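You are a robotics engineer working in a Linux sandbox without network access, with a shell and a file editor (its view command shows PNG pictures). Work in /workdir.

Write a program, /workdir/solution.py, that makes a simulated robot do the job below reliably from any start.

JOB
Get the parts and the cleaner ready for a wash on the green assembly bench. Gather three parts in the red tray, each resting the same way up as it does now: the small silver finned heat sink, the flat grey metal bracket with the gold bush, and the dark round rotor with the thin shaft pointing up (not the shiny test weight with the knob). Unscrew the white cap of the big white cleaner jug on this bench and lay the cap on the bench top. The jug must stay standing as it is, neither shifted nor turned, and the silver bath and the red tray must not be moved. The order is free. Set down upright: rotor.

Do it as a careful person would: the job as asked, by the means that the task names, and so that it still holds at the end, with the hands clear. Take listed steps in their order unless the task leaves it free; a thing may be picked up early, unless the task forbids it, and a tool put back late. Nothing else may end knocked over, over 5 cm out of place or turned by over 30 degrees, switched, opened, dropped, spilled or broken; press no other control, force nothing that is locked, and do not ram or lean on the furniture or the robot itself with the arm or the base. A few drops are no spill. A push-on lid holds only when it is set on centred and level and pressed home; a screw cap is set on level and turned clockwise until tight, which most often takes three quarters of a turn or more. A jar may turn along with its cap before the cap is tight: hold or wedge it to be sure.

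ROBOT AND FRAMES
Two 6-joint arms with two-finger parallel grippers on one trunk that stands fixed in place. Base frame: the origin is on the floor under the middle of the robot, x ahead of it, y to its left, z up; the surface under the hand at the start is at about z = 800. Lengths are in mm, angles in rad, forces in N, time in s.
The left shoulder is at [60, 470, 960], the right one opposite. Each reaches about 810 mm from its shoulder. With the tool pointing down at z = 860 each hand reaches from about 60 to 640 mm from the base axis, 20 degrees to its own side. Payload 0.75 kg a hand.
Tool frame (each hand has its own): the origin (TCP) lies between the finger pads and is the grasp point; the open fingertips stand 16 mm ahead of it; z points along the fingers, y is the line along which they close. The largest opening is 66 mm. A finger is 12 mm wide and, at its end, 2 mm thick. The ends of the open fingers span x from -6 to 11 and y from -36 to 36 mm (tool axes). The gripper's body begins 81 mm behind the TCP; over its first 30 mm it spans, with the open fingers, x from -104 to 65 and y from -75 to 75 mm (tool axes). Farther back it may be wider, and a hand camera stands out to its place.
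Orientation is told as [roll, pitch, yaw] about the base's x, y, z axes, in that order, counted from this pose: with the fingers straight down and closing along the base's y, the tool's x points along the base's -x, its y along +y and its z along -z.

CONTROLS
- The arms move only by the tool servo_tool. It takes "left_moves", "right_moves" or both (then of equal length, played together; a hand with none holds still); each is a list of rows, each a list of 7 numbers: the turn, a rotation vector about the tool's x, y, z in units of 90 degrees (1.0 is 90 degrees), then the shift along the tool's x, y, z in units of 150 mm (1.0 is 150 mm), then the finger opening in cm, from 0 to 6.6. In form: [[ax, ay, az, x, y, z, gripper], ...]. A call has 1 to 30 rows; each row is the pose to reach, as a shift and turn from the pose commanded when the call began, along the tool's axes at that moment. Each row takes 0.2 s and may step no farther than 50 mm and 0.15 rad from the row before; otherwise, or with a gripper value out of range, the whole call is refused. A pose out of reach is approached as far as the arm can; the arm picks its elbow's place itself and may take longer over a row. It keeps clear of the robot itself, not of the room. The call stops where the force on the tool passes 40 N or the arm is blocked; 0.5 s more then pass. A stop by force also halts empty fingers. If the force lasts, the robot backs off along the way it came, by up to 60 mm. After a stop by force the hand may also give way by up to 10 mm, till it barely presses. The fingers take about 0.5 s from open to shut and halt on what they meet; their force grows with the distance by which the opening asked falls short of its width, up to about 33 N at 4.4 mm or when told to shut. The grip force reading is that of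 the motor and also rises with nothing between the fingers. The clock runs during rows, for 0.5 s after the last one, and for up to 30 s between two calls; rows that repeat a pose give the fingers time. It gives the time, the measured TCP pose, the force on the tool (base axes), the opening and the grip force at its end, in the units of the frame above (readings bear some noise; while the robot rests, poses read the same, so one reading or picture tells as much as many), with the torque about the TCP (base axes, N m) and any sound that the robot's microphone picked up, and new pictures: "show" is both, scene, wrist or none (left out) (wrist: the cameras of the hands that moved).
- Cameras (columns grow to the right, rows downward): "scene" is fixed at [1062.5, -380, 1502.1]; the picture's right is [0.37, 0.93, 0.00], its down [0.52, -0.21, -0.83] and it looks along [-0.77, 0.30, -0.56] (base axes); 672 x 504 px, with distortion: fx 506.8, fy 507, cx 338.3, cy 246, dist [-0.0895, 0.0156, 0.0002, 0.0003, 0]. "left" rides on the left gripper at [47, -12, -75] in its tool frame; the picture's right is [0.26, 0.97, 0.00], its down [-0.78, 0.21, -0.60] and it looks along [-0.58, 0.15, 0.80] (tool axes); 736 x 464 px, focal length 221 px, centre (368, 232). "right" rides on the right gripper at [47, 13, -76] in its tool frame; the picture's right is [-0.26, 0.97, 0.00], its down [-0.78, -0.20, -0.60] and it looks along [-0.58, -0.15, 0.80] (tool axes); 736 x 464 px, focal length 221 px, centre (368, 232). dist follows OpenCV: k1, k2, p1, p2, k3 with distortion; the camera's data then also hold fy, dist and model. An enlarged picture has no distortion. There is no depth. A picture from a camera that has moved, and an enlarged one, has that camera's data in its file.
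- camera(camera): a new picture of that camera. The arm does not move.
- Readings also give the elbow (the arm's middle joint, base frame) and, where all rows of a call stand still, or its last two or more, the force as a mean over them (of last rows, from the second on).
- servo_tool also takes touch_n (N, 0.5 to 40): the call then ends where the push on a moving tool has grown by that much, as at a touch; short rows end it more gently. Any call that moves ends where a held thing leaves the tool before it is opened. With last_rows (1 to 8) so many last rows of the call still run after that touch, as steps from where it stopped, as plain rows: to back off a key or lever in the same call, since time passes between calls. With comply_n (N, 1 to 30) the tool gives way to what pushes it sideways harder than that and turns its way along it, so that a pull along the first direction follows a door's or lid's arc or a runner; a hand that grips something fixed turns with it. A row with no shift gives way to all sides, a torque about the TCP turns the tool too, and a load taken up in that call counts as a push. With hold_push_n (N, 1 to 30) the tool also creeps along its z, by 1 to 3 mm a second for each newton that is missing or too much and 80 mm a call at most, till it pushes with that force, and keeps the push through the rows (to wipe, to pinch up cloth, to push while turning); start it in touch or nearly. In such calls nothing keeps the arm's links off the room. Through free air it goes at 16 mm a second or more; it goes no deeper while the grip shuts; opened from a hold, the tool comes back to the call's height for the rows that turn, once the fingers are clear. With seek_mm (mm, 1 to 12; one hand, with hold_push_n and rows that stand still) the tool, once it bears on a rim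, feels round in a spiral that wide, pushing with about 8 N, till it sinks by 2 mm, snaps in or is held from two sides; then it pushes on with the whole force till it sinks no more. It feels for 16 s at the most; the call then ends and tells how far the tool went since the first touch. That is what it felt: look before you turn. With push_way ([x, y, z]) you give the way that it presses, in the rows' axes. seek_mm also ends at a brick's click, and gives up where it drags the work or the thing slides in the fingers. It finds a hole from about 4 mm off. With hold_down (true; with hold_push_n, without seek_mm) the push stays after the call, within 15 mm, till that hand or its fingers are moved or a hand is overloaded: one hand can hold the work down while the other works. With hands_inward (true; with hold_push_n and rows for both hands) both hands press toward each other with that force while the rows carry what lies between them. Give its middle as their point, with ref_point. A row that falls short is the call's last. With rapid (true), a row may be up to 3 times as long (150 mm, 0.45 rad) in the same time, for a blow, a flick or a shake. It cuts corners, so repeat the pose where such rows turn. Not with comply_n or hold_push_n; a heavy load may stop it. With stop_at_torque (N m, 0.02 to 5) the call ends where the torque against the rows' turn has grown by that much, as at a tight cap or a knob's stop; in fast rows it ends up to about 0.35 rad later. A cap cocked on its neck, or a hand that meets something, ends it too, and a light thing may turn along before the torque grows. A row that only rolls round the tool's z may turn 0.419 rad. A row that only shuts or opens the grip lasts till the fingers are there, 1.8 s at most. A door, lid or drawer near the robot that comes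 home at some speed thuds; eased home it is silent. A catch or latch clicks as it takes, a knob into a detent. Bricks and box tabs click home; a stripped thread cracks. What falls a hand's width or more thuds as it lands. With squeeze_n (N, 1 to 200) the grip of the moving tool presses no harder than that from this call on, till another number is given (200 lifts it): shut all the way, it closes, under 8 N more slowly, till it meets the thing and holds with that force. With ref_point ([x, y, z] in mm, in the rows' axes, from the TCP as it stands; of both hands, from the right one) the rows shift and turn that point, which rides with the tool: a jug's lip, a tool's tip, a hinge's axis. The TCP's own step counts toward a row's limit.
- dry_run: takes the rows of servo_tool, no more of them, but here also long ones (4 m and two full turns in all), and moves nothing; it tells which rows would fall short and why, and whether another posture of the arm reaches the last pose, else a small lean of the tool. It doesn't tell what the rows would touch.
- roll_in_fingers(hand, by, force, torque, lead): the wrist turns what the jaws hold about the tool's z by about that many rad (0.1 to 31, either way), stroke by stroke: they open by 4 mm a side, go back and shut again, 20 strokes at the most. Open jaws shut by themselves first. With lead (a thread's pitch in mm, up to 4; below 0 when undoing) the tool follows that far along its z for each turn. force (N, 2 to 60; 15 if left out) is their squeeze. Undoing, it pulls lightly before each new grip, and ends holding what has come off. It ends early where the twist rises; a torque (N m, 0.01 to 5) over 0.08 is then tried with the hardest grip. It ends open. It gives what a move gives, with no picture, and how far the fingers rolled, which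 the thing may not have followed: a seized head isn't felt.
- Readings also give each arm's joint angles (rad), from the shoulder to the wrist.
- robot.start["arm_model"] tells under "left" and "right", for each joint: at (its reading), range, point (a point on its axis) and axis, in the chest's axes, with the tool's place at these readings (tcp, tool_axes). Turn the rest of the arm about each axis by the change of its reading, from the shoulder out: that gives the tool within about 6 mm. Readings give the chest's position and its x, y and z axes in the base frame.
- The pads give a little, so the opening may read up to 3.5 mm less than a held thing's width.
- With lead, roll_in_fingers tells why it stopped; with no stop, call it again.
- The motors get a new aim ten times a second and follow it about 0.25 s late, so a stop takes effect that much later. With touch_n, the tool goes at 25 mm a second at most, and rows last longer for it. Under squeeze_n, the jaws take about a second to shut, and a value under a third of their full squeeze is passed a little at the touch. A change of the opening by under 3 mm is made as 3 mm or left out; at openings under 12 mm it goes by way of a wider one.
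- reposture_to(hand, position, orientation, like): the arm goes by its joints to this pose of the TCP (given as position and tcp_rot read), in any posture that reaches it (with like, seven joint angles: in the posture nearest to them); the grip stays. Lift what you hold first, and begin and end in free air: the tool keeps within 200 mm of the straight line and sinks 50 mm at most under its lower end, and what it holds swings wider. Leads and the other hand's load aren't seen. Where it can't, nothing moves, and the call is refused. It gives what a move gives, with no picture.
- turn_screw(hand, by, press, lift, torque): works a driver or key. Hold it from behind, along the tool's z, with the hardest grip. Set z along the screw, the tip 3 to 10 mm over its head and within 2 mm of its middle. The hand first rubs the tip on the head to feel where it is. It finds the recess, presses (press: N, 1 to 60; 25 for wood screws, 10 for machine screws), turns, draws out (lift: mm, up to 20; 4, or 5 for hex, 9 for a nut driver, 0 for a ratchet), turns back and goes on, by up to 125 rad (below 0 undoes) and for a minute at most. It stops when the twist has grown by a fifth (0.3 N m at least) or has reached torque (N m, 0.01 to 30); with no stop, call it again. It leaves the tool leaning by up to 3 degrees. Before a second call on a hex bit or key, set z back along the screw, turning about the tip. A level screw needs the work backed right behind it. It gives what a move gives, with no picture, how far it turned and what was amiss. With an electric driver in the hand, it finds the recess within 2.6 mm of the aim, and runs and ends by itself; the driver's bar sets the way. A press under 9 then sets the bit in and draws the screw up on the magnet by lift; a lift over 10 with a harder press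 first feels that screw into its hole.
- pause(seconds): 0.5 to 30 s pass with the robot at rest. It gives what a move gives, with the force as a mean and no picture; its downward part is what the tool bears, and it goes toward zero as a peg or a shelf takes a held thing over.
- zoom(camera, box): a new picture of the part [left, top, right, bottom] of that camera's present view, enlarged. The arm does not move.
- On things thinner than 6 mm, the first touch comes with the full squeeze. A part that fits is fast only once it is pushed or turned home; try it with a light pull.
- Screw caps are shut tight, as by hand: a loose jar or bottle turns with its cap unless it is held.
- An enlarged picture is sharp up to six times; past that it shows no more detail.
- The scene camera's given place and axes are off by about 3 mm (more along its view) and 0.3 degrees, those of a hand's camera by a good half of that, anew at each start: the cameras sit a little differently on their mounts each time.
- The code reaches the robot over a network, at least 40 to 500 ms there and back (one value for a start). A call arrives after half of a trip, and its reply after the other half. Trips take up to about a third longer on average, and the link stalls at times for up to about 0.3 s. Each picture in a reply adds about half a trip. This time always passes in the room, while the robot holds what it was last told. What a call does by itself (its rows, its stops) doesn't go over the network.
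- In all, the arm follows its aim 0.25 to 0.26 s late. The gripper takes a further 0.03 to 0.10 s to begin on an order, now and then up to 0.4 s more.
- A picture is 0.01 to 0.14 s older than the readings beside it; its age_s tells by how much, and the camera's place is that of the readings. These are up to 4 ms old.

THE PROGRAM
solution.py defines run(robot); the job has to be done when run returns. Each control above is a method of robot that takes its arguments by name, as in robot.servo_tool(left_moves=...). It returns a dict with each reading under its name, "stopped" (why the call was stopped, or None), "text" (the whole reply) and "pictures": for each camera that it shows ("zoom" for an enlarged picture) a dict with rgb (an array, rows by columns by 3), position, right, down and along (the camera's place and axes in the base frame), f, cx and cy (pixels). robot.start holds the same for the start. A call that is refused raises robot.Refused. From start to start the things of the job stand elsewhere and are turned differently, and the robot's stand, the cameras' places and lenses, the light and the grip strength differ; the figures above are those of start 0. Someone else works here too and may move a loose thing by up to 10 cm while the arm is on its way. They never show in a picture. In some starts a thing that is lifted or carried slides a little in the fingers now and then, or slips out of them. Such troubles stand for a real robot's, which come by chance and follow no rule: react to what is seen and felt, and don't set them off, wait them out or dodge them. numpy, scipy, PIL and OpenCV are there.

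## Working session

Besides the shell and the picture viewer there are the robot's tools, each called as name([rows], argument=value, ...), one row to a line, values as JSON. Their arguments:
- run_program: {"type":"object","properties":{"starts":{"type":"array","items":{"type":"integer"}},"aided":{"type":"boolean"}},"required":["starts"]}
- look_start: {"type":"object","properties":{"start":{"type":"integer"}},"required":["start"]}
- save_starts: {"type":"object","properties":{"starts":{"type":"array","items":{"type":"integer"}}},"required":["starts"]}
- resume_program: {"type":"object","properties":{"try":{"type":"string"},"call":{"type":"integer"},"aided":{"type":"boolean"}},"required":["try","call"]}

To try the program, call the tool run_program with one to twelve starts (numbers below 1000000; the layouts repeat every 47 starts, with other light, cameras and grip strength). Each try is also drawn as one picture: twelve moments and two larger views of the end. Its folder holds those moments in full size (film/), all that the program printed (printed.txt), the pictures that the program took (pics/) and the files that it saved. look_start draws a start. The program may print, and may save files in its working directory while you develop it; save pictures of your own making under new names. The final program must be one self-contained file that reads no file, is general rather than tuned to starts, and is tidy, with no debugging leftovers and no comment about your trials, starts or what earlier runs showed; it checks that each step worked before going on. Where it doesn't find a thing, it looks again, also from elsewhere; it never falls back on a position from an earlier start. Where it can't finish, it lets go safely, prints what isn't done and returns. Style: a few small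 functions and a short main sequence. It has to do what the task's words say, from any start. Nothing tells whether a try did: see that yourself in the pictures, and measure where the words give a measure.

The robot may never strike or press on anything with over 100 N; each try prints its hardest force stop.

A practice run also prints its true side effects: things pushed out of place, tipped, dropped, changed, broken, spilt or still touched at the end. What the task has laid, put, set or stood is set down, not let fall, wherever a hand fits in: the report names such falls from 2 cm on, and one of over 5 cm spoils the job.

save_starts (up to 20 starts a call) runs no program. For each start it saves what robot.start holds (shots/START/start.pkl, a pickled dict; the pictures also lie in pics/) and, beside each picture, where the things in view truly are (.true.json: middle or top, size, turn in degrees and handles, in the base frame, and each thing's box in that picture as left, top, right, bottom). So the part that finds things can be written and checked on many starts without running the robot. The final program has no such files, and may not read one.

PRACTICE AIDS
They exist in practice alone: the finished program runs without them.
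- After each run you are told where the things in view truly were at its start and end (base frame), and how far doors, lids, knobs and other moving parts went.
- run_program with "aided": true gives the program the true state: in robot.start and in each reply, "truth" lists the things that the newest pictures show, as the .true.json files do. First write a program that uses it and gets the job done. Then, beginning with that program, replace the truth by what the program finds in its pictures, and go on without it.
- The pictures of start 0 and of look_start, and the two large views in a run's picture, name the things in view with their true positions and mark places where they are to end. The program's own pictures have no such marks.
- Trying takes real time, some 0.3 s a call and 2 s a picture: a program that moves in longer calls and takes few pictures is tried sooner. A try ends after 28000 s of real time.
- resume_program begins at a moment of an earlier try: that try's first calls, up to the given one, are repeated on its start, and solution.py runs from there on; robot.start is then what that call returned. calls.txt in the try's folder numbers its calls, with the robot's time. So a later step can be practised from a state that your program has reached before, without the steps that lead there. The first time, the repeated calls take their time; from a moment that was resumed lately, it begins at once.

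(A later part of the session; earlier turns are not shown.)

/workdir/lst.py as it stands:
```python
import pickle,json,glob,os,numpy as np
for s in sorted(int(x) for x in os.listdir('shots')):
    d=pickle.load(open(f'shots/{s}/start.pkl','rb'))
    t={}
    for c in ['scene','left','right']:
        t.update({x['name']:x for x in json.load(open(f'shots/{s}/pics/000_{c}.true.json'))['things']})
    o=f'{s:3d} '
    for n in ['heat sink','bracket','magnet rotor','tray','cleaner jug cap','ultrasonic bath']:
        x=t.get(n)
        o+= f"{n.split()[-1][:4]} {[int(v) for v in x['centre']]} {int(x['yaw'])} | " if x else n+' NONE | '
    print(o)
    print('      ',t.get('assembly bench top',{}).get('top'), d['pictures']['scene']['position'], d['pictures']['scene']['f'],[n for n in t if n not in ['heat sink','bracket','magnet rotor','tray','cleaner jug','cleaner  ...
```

View /workdir/v/a.png

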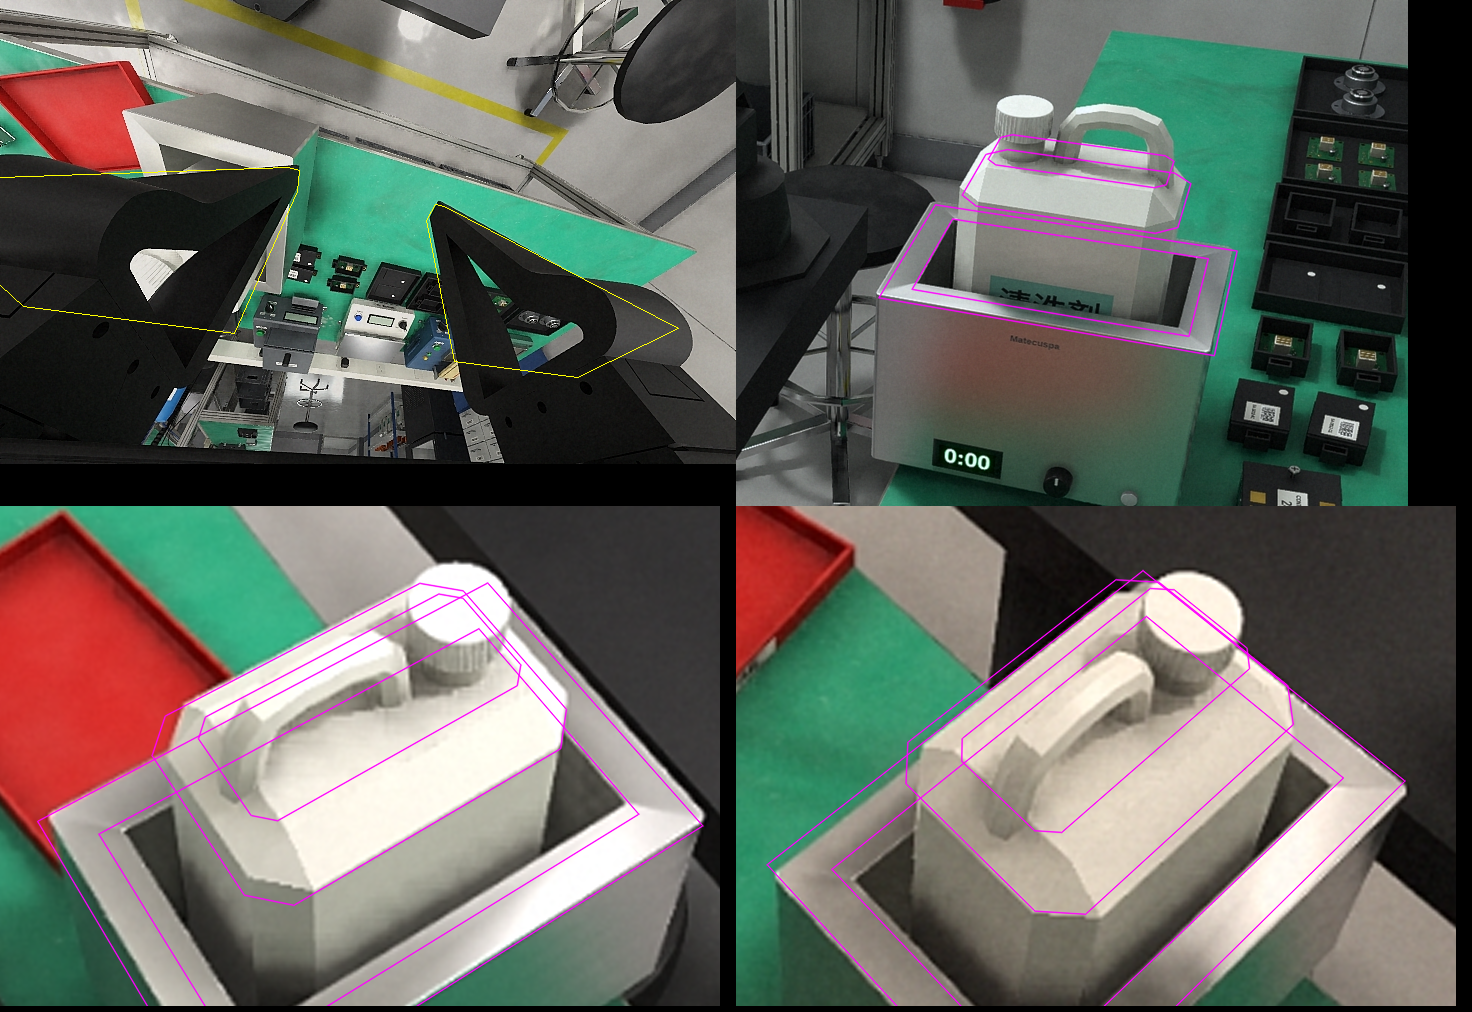

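```bash
cd /workdir; ls; cat lib0.py; cat vis0.py; cat dev.py; cat kin.py; cat t2.py; cat mont.py
```

```text
dev.py
kin.py
lib0.py
lst.py
mont.py
pics
runs
shots
solution.py
start0
t1.py
t1b.py
t2.py
t3.py
t4.py
t5.py
t6.py
v
vis0.py
import numpy as np, json, pickle, cv2
from scipy.spatial.transform import Rotation as Rot
R0=np.diag([-1.,1,-1])
def rpy(a): return Rot.from_euler('xyz',a).as_matrix()@R0
def tool(yaw=0,lean=0): return Rot.from_euler('ZY',[yaw,-lean]).as_matrix()@R0
class Arm:
    def __init__(s,robot,side):
        s.robot,s.side=robot,side; s.gap=6.6; s.take(robot.start); s.cp,s.cR=s.p.copy(),s.R.copy()
    def take(s,r):
        s.r=r; s.p=np.array(r[s.side+'_position']); s.R=rpy(r[s.side+'_tcp_rot']); s.q=np.array(r[s.side+'_joint angles'])
        s.F=np.array(r[s.side+'_force']); s.T=np.array(r[s.side+'_wrist_torque']); s.g=r[s.side+'_finger_gap']
    def go(s,p,R,gap=None,step=30,hold=1,**kw):
        if gap is not None: s.gap=gap
        d=s.cR.T@(np.array(p)-s.cp); w=Rot.from_matrix(s.cR.T@R).as_rotvec()
        n=int(max(1,np.ceil(np.linalg.norm(d)/step),np.ceil(np.linalg.norm(w)/0.14)))
        rows=[[*(w*k/n/(np.pi/2)),*(d*k/n/150),s.gap] for k in range(1,n+1)]
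        rows+=[rows[-1]]*hold
        r=s.robot.servo_tool(**{s.side+'_moves':rows},**kw); s.take(r); s.cp,s.cR=np.array(p,float),R
        s.log(); return r
    def log(s):
        print(s.side,'t',s.r['time_s'],'cmd',s.cp.round(1),'err',(s.p-s.cp).round(1),np.degrees(Rot.from_matrix(s.R@s.cR.T).as_rotvec()).round(1),'F',s.F,'T',s.T,'g',s.g,s.r[s.side+'_grasp_force'],'q',s.q,s.r['stopped'])
def truth(r): return {t['name']:t for t in r['truth']}
def settle(A,p,R,n=3,tol=1.5,**kw):
    A.go(p,R,**kw)
    for i in range(n):
        e=np.array(p)-A.p; w=Rot.from_matrix(R@A.R.T)
        if np.linalg.norm(e)<tol: break
        A.go(A.cp+e,w.as_matrix()@A.cR)
def tell(r,*names):
    T=truth(r)
    print('   TRUTH',[(n,T[n]['centre'],T[n].get('yaw'),T[n].get('tilt')) for n in names if n in T])
import numpy as np, cv2
from scipy.spatial.transform import Rotation as Rot
from scipy.optimize import least_squares
from scipy.ndimage import map_coordinates
def turn(v): return Rot.from_rotvec(v).as_matrix()
def disc(r,*zs,at=(0,0)):
    a=np.linspace(0,2*np.pi,36,endpoint=False)
    return np.array([[at[0]+r*np.cos(t),at[1]+r*np.sin(t),z] for z in zs for t in a])
def slab(l,w,*zs,at=(0,0)):
    return np.array([[at[0]+i*l/2,at[1]+j*w/2,z] for z in zs for i in(-1,1) for j in(-1,1)])
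MODELS={
 'heat sink':[(slab(1.8,40,22,at=(6.9*(k-3.5),0)),'pale',1) for k in range(8)],
 'bracket':[(slab(90,50,8),'pale',1),(disc(3.8,8,at=(37,15)),'pale',-1),(disc(3.8,8,at=(-37,-15)),'pale',-1),(disc(11,31.5),'gold',1)],
 'magnet rotor':[(disc(18.5,0,21.5),'light',-1),(disc(3.6,50),'pale',1)],
 'tray':[(slab(240,160,0,22),'red',1)],
}
def channels(rgb):
    r,g,b=np.moveaxis(np.log(rgb.astype(np.float32)+12),-1,0)
    return {'pale':np.minimum(np.minimum(r,g),b),'light':np.maximum(np.maximum(r,g),b),'gold':r-b,'red':r-g}
def project(p,X):
    d=np.asarray(X,float)-p['position']; z=d@p['along']
    x=np.stack([d@p['right']/z,d@p['down']/z],-1)
    if 'dist' in p:
        r2=(x*x).sum(-1,keepdims=True); x=x*(1+p['dist'][0]*r2+p['dist'][1]*r2*r2)
    return x*[p['f'],p.get('fy',p['f'])]+[p['cx'],p['cy']]
def outline(V,toimg,step=3):
    uv=toimg(V); idx=cv2.convexHull(uv.astype(np.float32),returnPoints=False)[:,0]
    idx=np.r_[idx,idx[0]]; s=np.r_[0,np.cumsum(np.linalg.norm(np.diff(uv[idx],axis=0),axis=1))]
    n=int(np.clip(s[-1]/step,8,150)); t=(np.arange(n)+.5)/n*s[-1]; k=np.searchsorted(s,t)-1
    w=((t-s[k])/(s[k+1]-s[k]))[:,None]; P=V[idx[k]]*(1-w)+V[idx[k+1]]*w
    d=uv[idx[k+1]]-uv[idx[k]]; d/=np.linalg.norm(d,axis=1,keepdims=True)
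    return P,np.c_[-d[:,1],d[:,0]]
def fit_cam(p,tcp,shapes,x0=np.zeros(6),draw=None,reaches=(25,16,10,6,4,3,2,2)):
    ch={k:cv2.GaussianBlur(v,(0,0),0.7) for k,v in channels(p['rgb']).items()}
    dark=cv2.dilate((cv2.GaussianBlur(p['rgb'].max(-1),(0,0),2)<40).astype(np.uint8),np.ones((7,7)))
    H,W=dark.shape
    x=x0.copy()
    def toimg(X,x): return project(p,(X-tcp-x[:3])@turn(x[3:])+tcp)
    for reach in reaches:
        PP,NN,UU,WW=[],[],[],[]
        for V,c,sg in shapes:
            if ((V-p['position'])@p['along']).min()<20: continue
            P,N=outline(V,lambda X:toimg(X,x)); uv=toimg(P,x)
            o=np.arange(-reach,reach+.1,.25); S=uv[:,None]+N[:,None]*o[:,None]
            f=lambda S:map_coordinates(ch[c],[S[...,1]-.5,S[...,0]-.5],order=1,mode='nearest')
            g=sg*(f(S+N[:,None])-f(S-N[:,None]))*np.exp(-.5*(o/reach)**2)
            k=g.argmax(1); U=S[np.arange(len(k)),k]; gm=g.max(1)
            ok=(gm>.15)&(U[:,0]>3)&(U[:,0]<W-3)&(U[:,1]>3)&(U[:,1]<H-3)
            if c!='light': ok[ok]=dark[U[ok,1].astype(int),U[ok,0].astype(int)]==0
            PP.append(P[ok]);NN.append(N[ok]);UU.append(U[ok])
        P,N,U=map(np.concatenate,(PP,NN,UU))
        res=lambda x:np.r_[((toimg(P,x)-U)*N).sum(1),x[:3]/20,x[3:]/.1]
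        x=least_squares(res,x,loss='cauchy',f_scale=max(reach/4,.5),x_scale=[1,1,1,.005,.005,.005]).x
    if draw is not None:
        im=p['rgb'][:,:,::-1].copy()
        for V,c,sg in shapes:
            if ((V-p['position'])@p['along']).min()<20: continue
            P2,N2=outline(V,lambda X:toimg(X,x))
            for u in toimg(P2,x): cv2.circle(im,(int(u[0]),int(u[1])),0,(255,0,255),-1)
        draw.append(im)
    return x,np.mean(np.abs(res(x)[:-6])<.7),len(P)
import numpy as np, json, cv2, re, glob, os, pickle
from scipy.spatial.transform import Rotation as Rot
from mont import mont
def loadpic(f):
    f=f.replace('.png','').replace('.json','')
    d=json.load(open(f+'.json'))
    d={k:(np.array(v) if isinstance(v,list) else v) for k,v in d.items()}
    d['rgb']=cv2.imread(f+'.png')[:,:,::-1].copy()
    return d
def truth(s):
    t={}
    for c in ['scene','left','right']:
        t.update({x['name']:x for x in json.load(open(f'shots/{s}/pics/000_{c}.true.json'))['things']})
    return t
def proj(p,X):
    d=np.asarray(X,float)-p['position']; z=d@p['along']
    x=np.stack([d@p['right']/z,d@p['down']/z],-1)
    if 'dist' in p:
        r2=(x*x).sum(-1,keepdims=True); x=x*(1+p['dist'][0]*r2+p['dist'][1]*r2*r2)
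    return x*[p['f'],p.get('fy',p['f'])]+[p['cx'],p['cy']]
def back(p,uv,z):
    x=(np.asarray(uv,float)-[p['cx'],p['cy']])/p['f']
    d=p['along']+x[...,:1]*p['right']+x[...,1:]*p['down']
    return p['position']+d*((z-p['position'][2])/d[...,2:])
import numpy as np
from scipy.spatial.transform import Rotation as Rot
def fk(model,q,chest=(0,0,960)):
    p=np.array(model['tcp'],float); R=np.array(model['tool_axes']).T
    for j in range(6,-1,-1):
        a=np.array(model['axis'][j],float)
        if not a.any(): continue
        T=Rot.from_rotvec(a/np.linalg.norm(a)*(q[j]-model['at'][j])).as_matrix(); o=np.array(model['point'][j])
        p=o+T@(p-o); R=T@R
    return p+chest,R
def ik(model,p,R,q):
    from scipy.optimize import least_squares
    def res(x):
        a,B=fk(model,x); return np.r_[a-p,200*Rot.from_matrix(B@R.T).as_rotvec(),x[2]]
    return least_squares(res,q).x
from dev import *; from vis0 import *
def shapes(T,names):
    o=[]
    for n in names:
        t=T[n]; R=turn([0,0,np.radians(t['yaw'])])
        o+=[(V@R.T+[*t['centre'][:2],800],c,s) for V,c,s in MODELS[n]]
    return o
def tcp_of(p,side='right'):
    y=1 if side=='right' else -1
    C=np.array([[-.26*y,.97,0],[-.78,-.2*y,-.6],[-.58,-.15*y,.8]]).T
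    Rt=np.c_[p['right'],p['down'],p['along']]@np.linalg.inv(C)
    return p['position']-Rt@[47,13*y,-76]
if __name__=='__main__':
  ims=[]
  for run,s in [('004_start19',19),('004_start3',3)]:
    T=truth(s); x=np.zeros(6)
    for f in sorted(glob.glob(f'runs/{run}/pics/*right.png')):
        p=loadpic(f); tcp=tcp_of(p)
        best=None
        for x0 in [x,np.zeros(6)]+[np.r_[0,0,0,np.random.randn(3)*.05] for _ in range(5)]:
            d=[]
            try:
                x1,_,_=fit_cam(p,tcp,shapes(T,['tray','bracket','magnet rotor']),x0)
                x1,q,n=fit_cam(p,tcp,shapes(T,['tray','bracket','magnet rotor','heat sink']),x1,d,(2,2,1.5))
            except Exception as e: import traceback; traceback.print_exc(); continue
            if best is None or q*n>best[1]*best[2]: best=(x1,q,n,d[0])
        x,q,n,im=best; ims.append(im)
        print(f[-14:],tcp.round(),x[:3].round(1),np.degrees(x[3:]).round(1),round(q,2),n)
  mont(ims[:9],3,'v/a.png',.8)
import sys,cv2,numpy as np
def mont(ims,cols,out,scale=1.0):
    h=max(i.shape[0] for i in ims);w=max(i.shape[1] for i in ims)
    rows=(len(ims)+cols-1)//cols
    M=np.zeros((rows*h,cols*w,3),np.uint8)
    for k,i in enumerate(ims):
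        M[k//cols*h:k//cols*h+i.shape[0],k%cols*w:k%cols*w+i.shape[1]]=i
    if scale!=1: M=cv2.resize(M,None,fx=scale,fy=scale,interpolation=cv2.INTER_AREA)
    cv2.imwrite(out,M)
if __name__=='__main__':
    out=sys.argv[1];cols=int(sys.argv[2]);sc=float(sys.argv[3])
    ims=[]
    for f in sys.argv[4:]:
        i=cv2.imread(f); cv2.putText(i,'/'.join(f.split('/')[-3:]),(5,15),0,0.5,(0,255,255),1); ims.append(i)
    mont(ims,cols,out,sc)
```

View /workdir/start0/pics/000_scene.png

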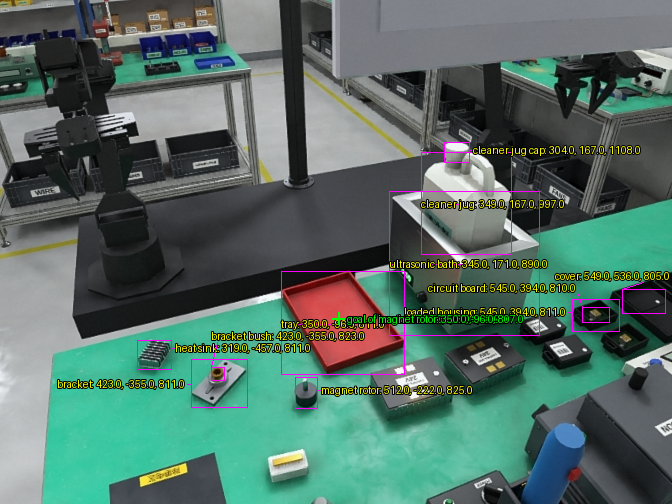

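```bash
cd /workdir; python mont.py v/a.png 3 1.0 $(for s in 1 2 3 4 5 6 7 8 9; do echo shots/$s/pics/000_scene.png; done); python lst.py; cat solution.py; ls runs; cat runs/008*/calls.txt | head -60
```

```text
  0 sink [319, -457, 811] -32 | brac [423, -355, 811] 130 | roto [512, -222, 825] 176 | tray [350, -96, 811] -177 | cap [304, 167, 1108] 0 | bath [345, 171, 890] 0 | 
       [604.0, 250.0, 800.0] [1062.5 -380.  1502.1] 506.8 []
  1 sink [483, -299, 811] 101 | brac [640, -258, 811] -2 | roto [611, -44, 825] -99 | tray [438, 43, 811] 124 | cap [404, 352, 1108] 0 | bath [445, 355, 890] 0 | 
       [704.0, 550.0, 800.0] [ 803.9  677.3 1585.9] 567.3 []
  2 sink [475, -199, 811] -139 | brac [610, -345, 811] 44 | roto [686, -156, 825] 35 | tray [521, 9, 811] 169 | cap [454, 295, 1108] 0 | bath [495, 298, 890] 0 | 
       [754.0, 500.0, 800.0] [ 992.8 -626.3 1534.9] 475.8 []
  3 sink [401, -349, 811] -156 | brac [559, -241, 811] -22 | roto [615, -116, 825] 161 | tray [478, 27, 811] 180 | cap [404, 261, 1108] 0 | bath [445, 265, 890] 0 | 
       [704.0, 450.0, 800.0] [ 945.9 -568.1 1544.9] 511.8 []
  4 sink [550, -185, 811] 124 | brac [571, -334, 811] -89 | roto [692, -319, 825] -166 | tray [475, 13, 811] -68 | cap [454, 305, 1108] 0 | bath [495, 309, 890] 0 | 
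       [754.0, 500.0, 800.0] [ 905.1 -603.4 1640.1] 448.4 []
  5 sink [468, -161, 811] -166 | brac [461, -340, 811] 16 | roto [660, -95, 825] -25 | tray [511, 92, 811] 88 | cap [404, 314, 1108] 0 | bath [445, 318, 890] 0 | 
       [704.0, 400.0, 800.0] [1145.2  323.3 1592.2] 531.1 []
  6 sink [414, -355, 811] 141 | brac [328, -474, 811] 37 | roto [500, -390, 825] 104 | tray [373, -163, 811] -119 | cap [304, 152, 1108] 0 | bath [345, 156, 890] 0 | 
       [604.0, 350.0, 800.0] [1050.5 -783.  1845.5] 632.1 []
  7 sink [523, -164, 811] -77 | brac [557, -311, 811] -115 | roto [731, -336, 825] -173 | tray [455, 62, 811] 81 | cap [454, 294, 1108] 0 | bath [495, 298, 890] 0 | 
       [754.0, 400.0, 800.0] [1135.1 -199.  1703.7] 513.6 []
  8 sink [357, -506, 811] 121 | brac [557, -457, 811] 75 | roto [572, -302, 825] 29 | tray [349, -113, 811] -132 | cap [304, 154, 1108] 0 | bath [345, 158, 890] 0 | 
       None [ 840.7  654.7 1586.3] 550.7 []
  9 sink [578, -320, 811] 88 | brac [667, -349, 811] 53 | roto [737, -191, 825] 38 | tray [507, 18, 811] -140 | cap [454, 288, 1108] 0 | bath [495, 292, 890] 0 | 
       [754.0, 500.0, 800.0] [ 613.2 -658.2 1735.7] 424.7 []
 10 sink [400, -246, 811] -97 | brac [498, -368, 811] 32 | roto [637, -104, 825] -117 | tray [433, -46, 811] 31 | cap [404, 266, 1108] 0 | bath [445, 270, 890] 0 | 
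       [704.0, 350.0, 800.0] [1203.5  139.6 1520.6] 509.8 []
 11 sink [370, -211, 811] -119 | brac [583, -191, 811] 137 | roto [594, -284, 825] -166 | tray [404, 29, 811] -72 | cap [354, 266, 1108] 0 | bath [395, 270, 890] 0 | 
       [654.0, 350.0, 800.0] [1029.7 -398.1 1575. ] 511.3 []
 12 sink [394, -398, 811] 132 | brac [571, -380, 811] 83 | roto [595, -151, 825] -128 | tray [406, -50, 811] -27 | cap [354, 216, 1108] 0 | bath [395, 220, 890] 0 | 
       [654.0, 300.0, 800.0] [ 672.4 -787.6 1500.9] 432.8 []
 13 sink [402, -307, 811] 81 | brac [493, -434, 811] 98 | roto [645, -439, 825] -169 | tray [417, -41, 811] -178 | cap [354, 195, 1108] 0 | bath [395, 199, 890] 0 | 
       [654.0, 400.0, 800.0] [1252.9 -115.1 1544.1] 486.4 []
 14 sink [367, -470, 811] 23 | brac [597, -309, 811] -3 | roto [607, -170, 825] -162 | tray [394, -84, 811] 79 | cap [354, 205, 1108] 0 | bath [395, 208, 890] 0 | 
       [654.0, 400.0, 800.0] [ 895.4  446.3 1705.8] 519.6 []
 15 sink [431, -363, 811] 83 | brac [532, -279, 811] 9 | roto [642, -212, 825] -162 | tray [417, -60, 811] -168 | cap [354, 292, 1108] 0 | bath [395, 296, 890] 0 | 
       [654.0, 400.0, 800.0] [ 769.3  525.5 1726.1] 557.8 []
 16 sink [381, -295, 811] -144 | brac [519, -276, 811] -95 | roto [711, -137, 825] 14 | tray [454, 36, 811] -148 | cap [404, 341, 1108] 0 | bath [445, 345, 890] 0 | 
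       [704.0, 550.0, 800.0] [ 830.   526.7 1714.3] 551.3 []
 17 sink [303, -266, 811] 150 | brac [506, -285, 811] -179 | roto [470, -151, 825] 3 | tray [426, -18, 811] 11 | cap [354, 291, 1108] 0 | bath [395, 295, 890] 0 | 
       [654.0, 500.0, 800.0] [ 937.6  113.4 1708.1] 452.3 ['ultrasonic bath timer knob']
 18 sink [529, -343, 811] -71 | brac [660, -326, 811] -102 | roto [678, -108, 825] -30 | tray [497, 7, 811] -11 | cap [454, 289, 1108] 0 | bath [495, 292, 890] 0 | 
       [754.0, 400.0, 800.0] [ 556.8 -817.7 1535.5] 462.7 []
 19 sink [451, -191, 811] 117 | brac [429, -275, 811] 17 | roto [619, -192, 825] -12 | tray [429, -20, 811] -14 | cap [404, 270, 1108] 0 | bath [445, 273, 890] 0 | 
       [704.0, 450.0, 800.0] [ 585.2 -761.2 1558.1] 517.4 []
 20 sink [430, -274, 811] 7 | brac [448, -200, 811] 171 | roto [614, -305, 825] -91 | tray [425, -10, 811] -166 | cap [354, 245, 1108] 0 | bath [395, 249, 890] 0 | 
       [654.0, 450.0, 800.0] [ 871.3 -536.7 1639.2] 459.2 []
 21 sink [392, -330, 811] 121 | brac [638, -316, 811] 80 | roto [743, -294, 825] 10 | tray [460, -82, 811] 161 | cap [404, 213, 1108] 0 | bath [445, 217, 890] 0 | 
       [704.0, 400.0, 800.0] [1192.8  346.6 1534.3] 576.8 []
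 22 sink [329, -318, 811] 22 | brac [559, -433, 811] -143 | roto [489, -218, 825] -7 | tray [416, -33, 811] -20 | cap [354, 183, 1108] 0 | bath [395, 186, 890] 0 | 
       [654.0, 400.0, 800.0] [1017.1   24.7 1797.3] 501.8 []
 23 sink [321, -406, 811] -170 | brac [463, -417, 811] -48 | roto [539, -285, 825] 23 | tray [406, -163, 811] 84 | cap [354, 241, 1108] 0 | bath [395, 245, 890] 0 | 
       [654.0, 350.0, 800.0] [1074.8 -360.2 1553.8] 511.3 []
 24 sink [370, -369, 811] -82 | brac [489, -359, 811] -22 | roto [555, -191, 825] 155 | tray [450, -15, 811] 99 | cap [354, 238, 1108] 0 | bath [395, 242, 890] 0 | 
       [654.0, 450.0, 800.0] [ 636.8  578.3 1709.7] 563.3 []
 25 sink [380, -168, 811] 118 | brac [463, -308, 811] -175 | roto [613, -52, 825] 40 | tray [394, 12, 811] -95 | cap [404, 345, 1108] 0 | bath [445, 348, 890] 0 | 
       [704.0, 550.0, 800.0] [1033.6  358.5 1611.7] 514.1 []
 26 sink [360, -250, 811] -85 | brac [455, -344, 811] -61 | roto [625, -309, 825] -135 | tray [392, -22, 811] -28 | cap [354, 289, 1108] 0 | bath [395, 292, 890] 0 | 
       [654.0, 400.0, 800.0] [  15.6  504.3 1730.3] 532.0 []
 27 sink [417, -362, 811] 27 | brac [540, -386, 811] 63 | roto [692, -389, 825] 134 | tray [489, 11, 811] 180 | cap [404, 229, 1108] 0 | bath [445, 233, 890] 0 | 
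       [704.0, 350.0, 800.0] [1074.8 -464.9 1599.1] 461.1 []
 28 sink [306, -217, 811] 112 | brac [592, -399, 811] -147 | roto [635, -308, 825] -172 | tray [408, -37, 811] 38 | cap [354, 205, 1108] 0 | bath [395, 209, 890] 0 | 
       [654.0, 300.0, 800.0] [ 944.9  -55.7 1843.9] 491.2 []
 29 sink [374, -226, 811] -123 | brac [616, -267, 811] 154 | roto [520, -50, 825] 23 | tray [481, 123, 811] -175 | cap [404, 366, 1108] 0 | bath [445, 370, 890] 0 | 
       [704.0, 450.0, 800.0] [ 614.2 -708.9 1612.3] 446.3 ['ultrasonic bath timer knob']
 30 sink [363, -215, 811] -125 | brac [479, -276, 811] 57 | roto [598, -183, 825] -111 | tray [441, 3, 811] -168 | cap [404, 372, 1108] 0 | bath [445, 376, 890] 0 | 
       [704.0, 450.0, 800.0] [1145.4 -260.9 1487.7] 486.6 ['ultrasonic bath timer knob', 'ultrasonic bath power button']
 31 sink [489, -155, 811] 159 | brac [570, -272, 811] -79 | roto [612, -73, 825] -122 | tray [453, 82, 811] -171 | cap [404, 346, 1108] 0 | bath [445, 350, 890] 0 | 
       [704.0, 550.0, 800.0] [ 448.5 -615.5 1750. ] 468.5 ['ultrasonic bath timer knob']
 32 sink [394, -286, 811] 138 | brac [595, -194, 811] 94 | roto [698, -237, 825] -100 | tray [451, -38, 811] 80 | cap [354, 284, 1108] 0 | bath [395, 288, 890] 0 | 
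       [654.0, 400.0, 800.0] [ -34.  -512.3 1680.4] 556.4 ['ultrasonic bath timer knob']
 33 sink [358, -327, 811] -85 | brac [630, -386, 811] 108 | roto [595, -259, 825] 24 | tray [466, -108, 811] 163 | cap [404, 243, 1108] 0 | bath [445, 247, 890] 0 | 
       [704.0, 450.0, 800.0] [ 916.8  565.5 1655.9] 516.6 []
import numpy as np, json, pickle, cv2
from scipy.spatial.transform import Rotation as Rot
R0=np.diag([-1.,1,-1])
def rpy(a): return Rot.from_euler('xyz',a).as_matrix()@R0
def tool(yaw=0,lean=0): return Rot.from_euler('ZY',[yaw,-lean]).as_matrix()@R0
class Arm:
    def __init__(s,robot,side):
        s.robot,s.side=robot,side; s.gap=6.6; s.take(robot.start); s.cp,s.cR=s.p.copy(),s.R.copy()
    def take(s,r):
        s.r=r; s.p=np.array(r[s.side+'_position']); s.R=rpy(r[s.side+'_tcp_rot']); s.q=np.array(r[s.side+'_joint angles'])
        s.F=np.array(r[s.side+'_force']); s.T=np.array(r[s.side+'_wrist_torque']); s.g=r[s.side+'_finger_gap']
    def go(s,p,R,gap=None,step=30,hold=1,**kw):
        if gap is not None: s.gap=gap
        d=s.cR.T@(np.array(p)-s.cp); w=Rot.from_matrix(s.cR.T@R).as_rotvec()
        n=int(max(1,np.ceil(np.linalg.norm(d)/step),np.ceil(np.linalg.norm(w)/0.14)))
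        rows=[[*(w*k/n/(np.pi/2)),*(d*k/n/150),s.gap] for k in range(1,n+1)]
        rows+=[rows[-1]]*hold
        r=s.robot.servo_tool(**{s.side+'_moves':rows},**kw); s.take(r); s.cp,s.cR=np.array(p,float),R
        s.log(); return r
    def log(s):
        print(s.side,'t',s.r['time_s'],'cmd',s.cp.round(1),'err',(s.p-s.cp).round(1),np.degrees(Rot.from_matrix(s.R@s.cR.T).as_rotvec()).round(1),'F',s.F,'T',s.T,'g',s.g,s.r[s.side+'_grasp_force'],'q',s.q,s.r['stopped'])
def truth(r): return {t['name']:t for t in r['truth']}
def settle(A,p,R,n=3,tol=1.5,**kw):
    A.go(p,R,**kw)
    for i in range(n):
        e=np.array(p)-A.p; w=Rot.from_matrix(R@A.R.T)
        if np.linalg.norm(e)<tol: break
        A.go(A.cp+e,w.as_matrix()@A.cR)
def tell(r,*names):
    T=truth(r)
    print('   TRUTH',[(n,T[n]['centre'],T[n].get('yaw'),T[n].get('tilt')) for n in names if n in T])
def run(robot):
    np.set_printoptions(suppress=True,linewidth=200)
    T=truth(robot.start)
    R=Arm(robot,'right'); R.log=lambda:None
    c=(np.array(T['bracket']['centre'])+T['heat sink']['centre'])/2
    az=np.arctan2(c[1]+470,c[0]-60)
    for yaw,lean in [(0,0),(.8,0),(1.6,0),(2.4,0),(.8,0),(0,0),(-.8,0),(-1.6,0),(-2.4,0),(-.8,0),(0,0.5),(0,-.2)]:
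        d=np.array([np.cos(az+yaw),np.sin(az+yaw),0])
        R.go(np.r_[c[:2],990]-d*(20+200*lean),tool(az+yaw,lean),show='wrist')
        print(R.p,R.r['right_tcp_rot'],R.q)
003_start19
003_start24
004_start19
004_start3
005_start19
006_start19
006_start3
006_start7
007_start0
007_start19
008_start19
008_start20
008_start6
1 3.1 s servo_tool
2 5.1 s servo_tool
3 7.1 s servo_tool
4 9.2 s servo_tool
5 12.4 s servo_tool
6 14.4 s servo_tool
7 16.4 s servo_tool
8 18.4 s servo_tool
9 20.5 s servo_tool
10 23.7 s servo_tool
11 25.9 s servo_tool
12 27.7 s servo_tool
1 3.0 s servo_tool
2 5.1 s servo_tool
3 7.2 s servo_tool
4 9.3 s servo_tool
5 12.6 s servo_tool
6 14.8 s servo_tool
7 16.9 s servo_tool
8 19.0 s servo_tool
9 21.1 s servo_tool
10 24.4 s servo_tool
11 26.7 s servo_tool
12 28.6 s servo_tool
1 2.2 s servo_tool
2 4.2 s servo_tool
3 6.2 s servo_tool
4 8.2 s servo_tool
5 11.4 s servo_tool
6 13.5 s servo_tool
7 15.5 s servo_tool
8 17.5 s servo_tool
9 19.5 s servo_tool
10 22.9 s servo_tool
11 25.1 s servo_tool
12 27.0 s servo_tool
```

View /workdir/v/a.png

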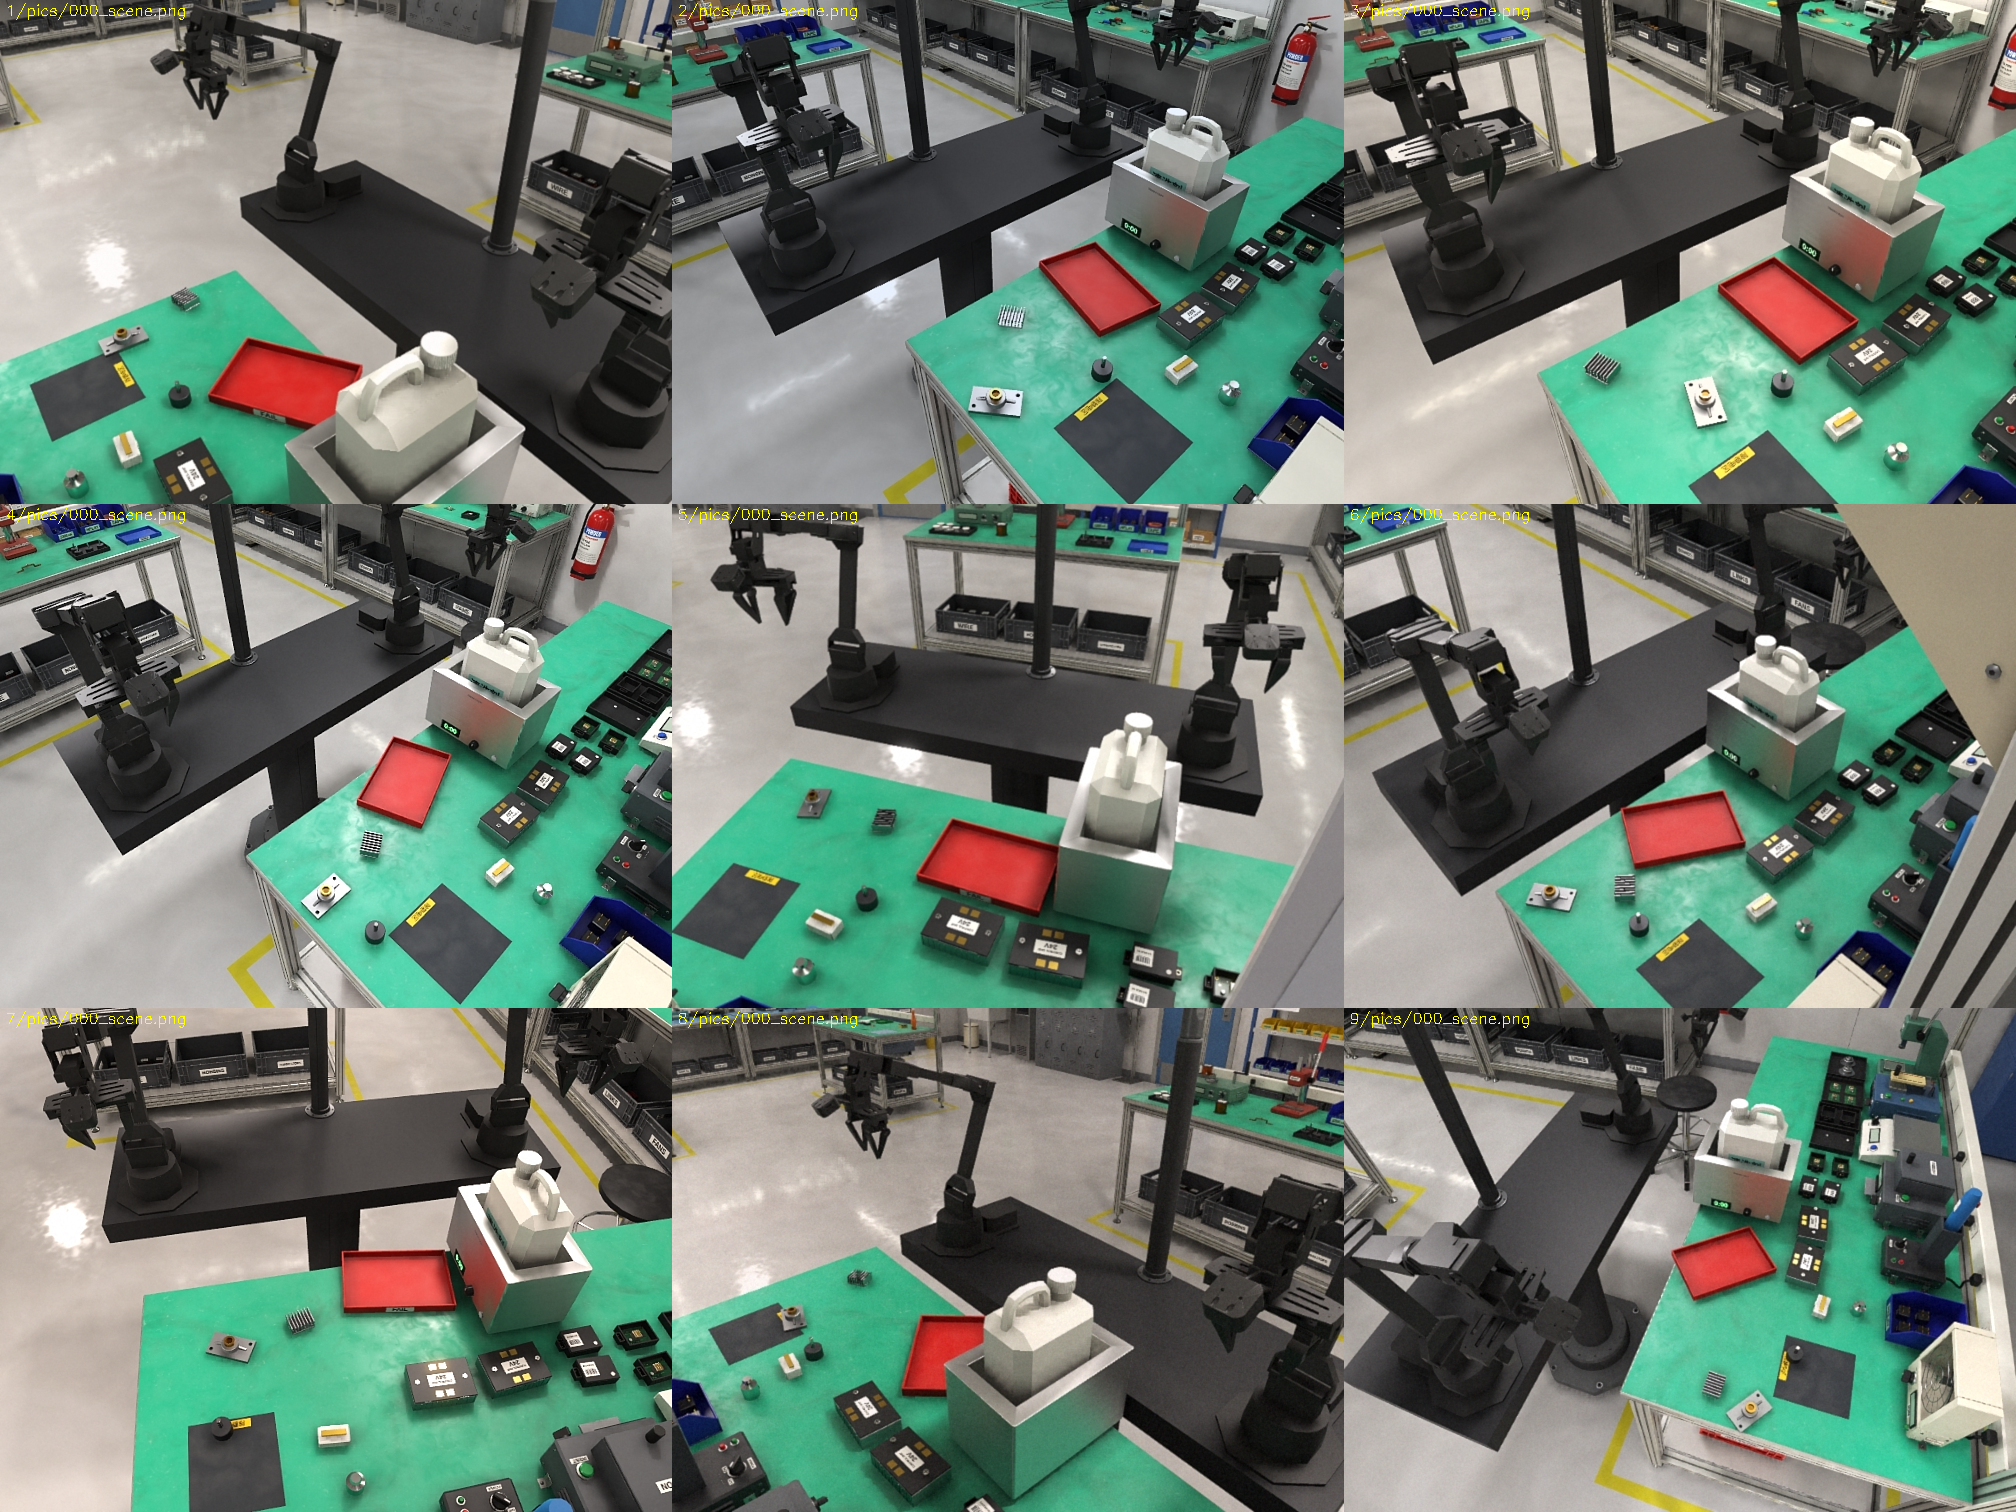

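```bash
cd /workdir; cut -c1-230 runs/007_start19/printed.txt | grep -E "TRUTH" | head -40; cat runs/007_start19/printed.txt | grep -v TRUTH | cut -c1-200 | tail -12; ls runs/00[3-7]*/pics | grep zoom | head; python - <<'E'
import glob,cv2,json
for f in glob.glob('runs/*/pics/*zoom.png')[:6]:
    print(f,cv2.imread(f).shape,json.load(open(f[:-3]+'json')))
E
```

```text
   TRUTH [('cleaner jug', [459.0, 268.0, 997.0], 0.0, 0), ('cleaner jug cap', [414.0, 268.0, 1109.0], 60.0, 0)]
   TRUTH [('cleaner jug', [459.0, 268.0, 997.0], 0.0, 0), ('cleaner jug cap', [414.0, 268.0, 1109.0], 60.0, 0)]
   TRUTH [('cleaner jug', [459.0, 268.0, 997.0], 0.0, 0), ('cleaner jug cap', [414.0, 268.0, 1109.0], 60.0, 0)]
left_position: [405.9, 264.5, 1158.1]
left_tcp_rot: [0.002, -0.017, 2.335]
left_force: [-6.3, 3.3, -7.5]
left_mean force: [-6.52, 3.89, -7.87]
left_wrist_torque: [-0.13, -0.07, -0.03]
left_finger_gap: 0.0
left_grasp_force: 15.6
left_joint angles: [0.538, 0.248, 0.0, 0.906, -0.003, 2.004, 2.871]
left_elbow: [173.1, 403.0, 1235.9]
right_position: [300.0, -469.9, 1158.3]
right_tcp_rot: [
left t 58.5 cmd [ 405.9  269.1 1145.6] err [-1.6 -3.3 46.1] [ -0.    0.  133.8] F [-21.   11.4 -21.1] T [-0.22 -0.29  0.  ] g 0.0 15.4 q [ 0.538  0.319  0.     0.668 -0.003  2.157  2.871] None
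001_zoom.json
001_zoom.png
002_zoom.json
002_zoom.png
003_zoom.json
003_zoom.png
004_zoom.json
004_zoom.png
005_zoom.json
005_zoom.png
runs/003_start24/pics/004_zoom.png (506, 672, 3) {'position': [636.8, 578.3, 1709.7], 'right': [-0.8427, 0.5385, 0.0], 'down': [0.3851, 0.6027, -0.6989], 'along': [-0.3763, -0.589, -0.7152], 'f': 3272.8, 'cx': 1356.5, 'cy': -107.2, 'age_s': 0.034}
runs/003_start24/pics/001_zoom.png (506, 672, 3) {'position': [636.8, 578.3, 1709.7], 'right': [-0.8427, 0.5385, 0.0], 'down': [0.3851, 0.6027, -0.6989], 'along': [-0.3763, -0.589, -0.7152], 'f': 3327.7, 'cx': 1070.1, 'cy': 372.1, 'age_s': 0.036}
runs/003_start24/pics/003_zoom.png (506, 672, 3) {'position': [636.8, 578.3, 1709.7], 'right': [-0.8427, 0.5385, 0.0], 'down': [0.3851, 0.6027, -0.6989], 'along': [-0.3763, -0.589, -0.7152], 'f': 3287.6, 'cx': 1341.3, 'cy': 240.8, 'age_s': 0.045}
runs/003_start24/pics/002_zoom.png (506, 672, 3) {'position': [636.8, 578.3, 1709.7], 'right': [-0.8427, 0.5385, 0.0], 'down': [0.3851, 0.6027, -0.6989], 'along': [-0.3763, -0.589, -0.7152], 'f': 1451.3, 'cx': 563.3, 'cy': -22.8, 'age_s': 0.052}
runs/003_start19/pics/004_zoom.png (506, 672, 3) {'position': [585.2, -761.2, 1558.1], 'right': [0.9463, 0.3232, 0.0], 'down': [0.1993, -0.5836, -0.7872], 'along': [-0.2544, 0.7449, -0.6167], 'f': 2979.0, 'cx': -406.8, 'cy': -613.1, 'age_s': 0.082}
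runs/003_start19/pics/005_zoom.png (506, 672, 3) {'position': [585.2, -761.2, 1558.1], 'right': [0.9463, 0.3232, 0.0], 'down': [0.1993, -0.5836, -0.7872], 'along': [-0.2544, 0.7449, -0.6167], 'f': 1379.9, 'cx': 87.1, 'cy': 482.7, 'age_s': 0.069}
```

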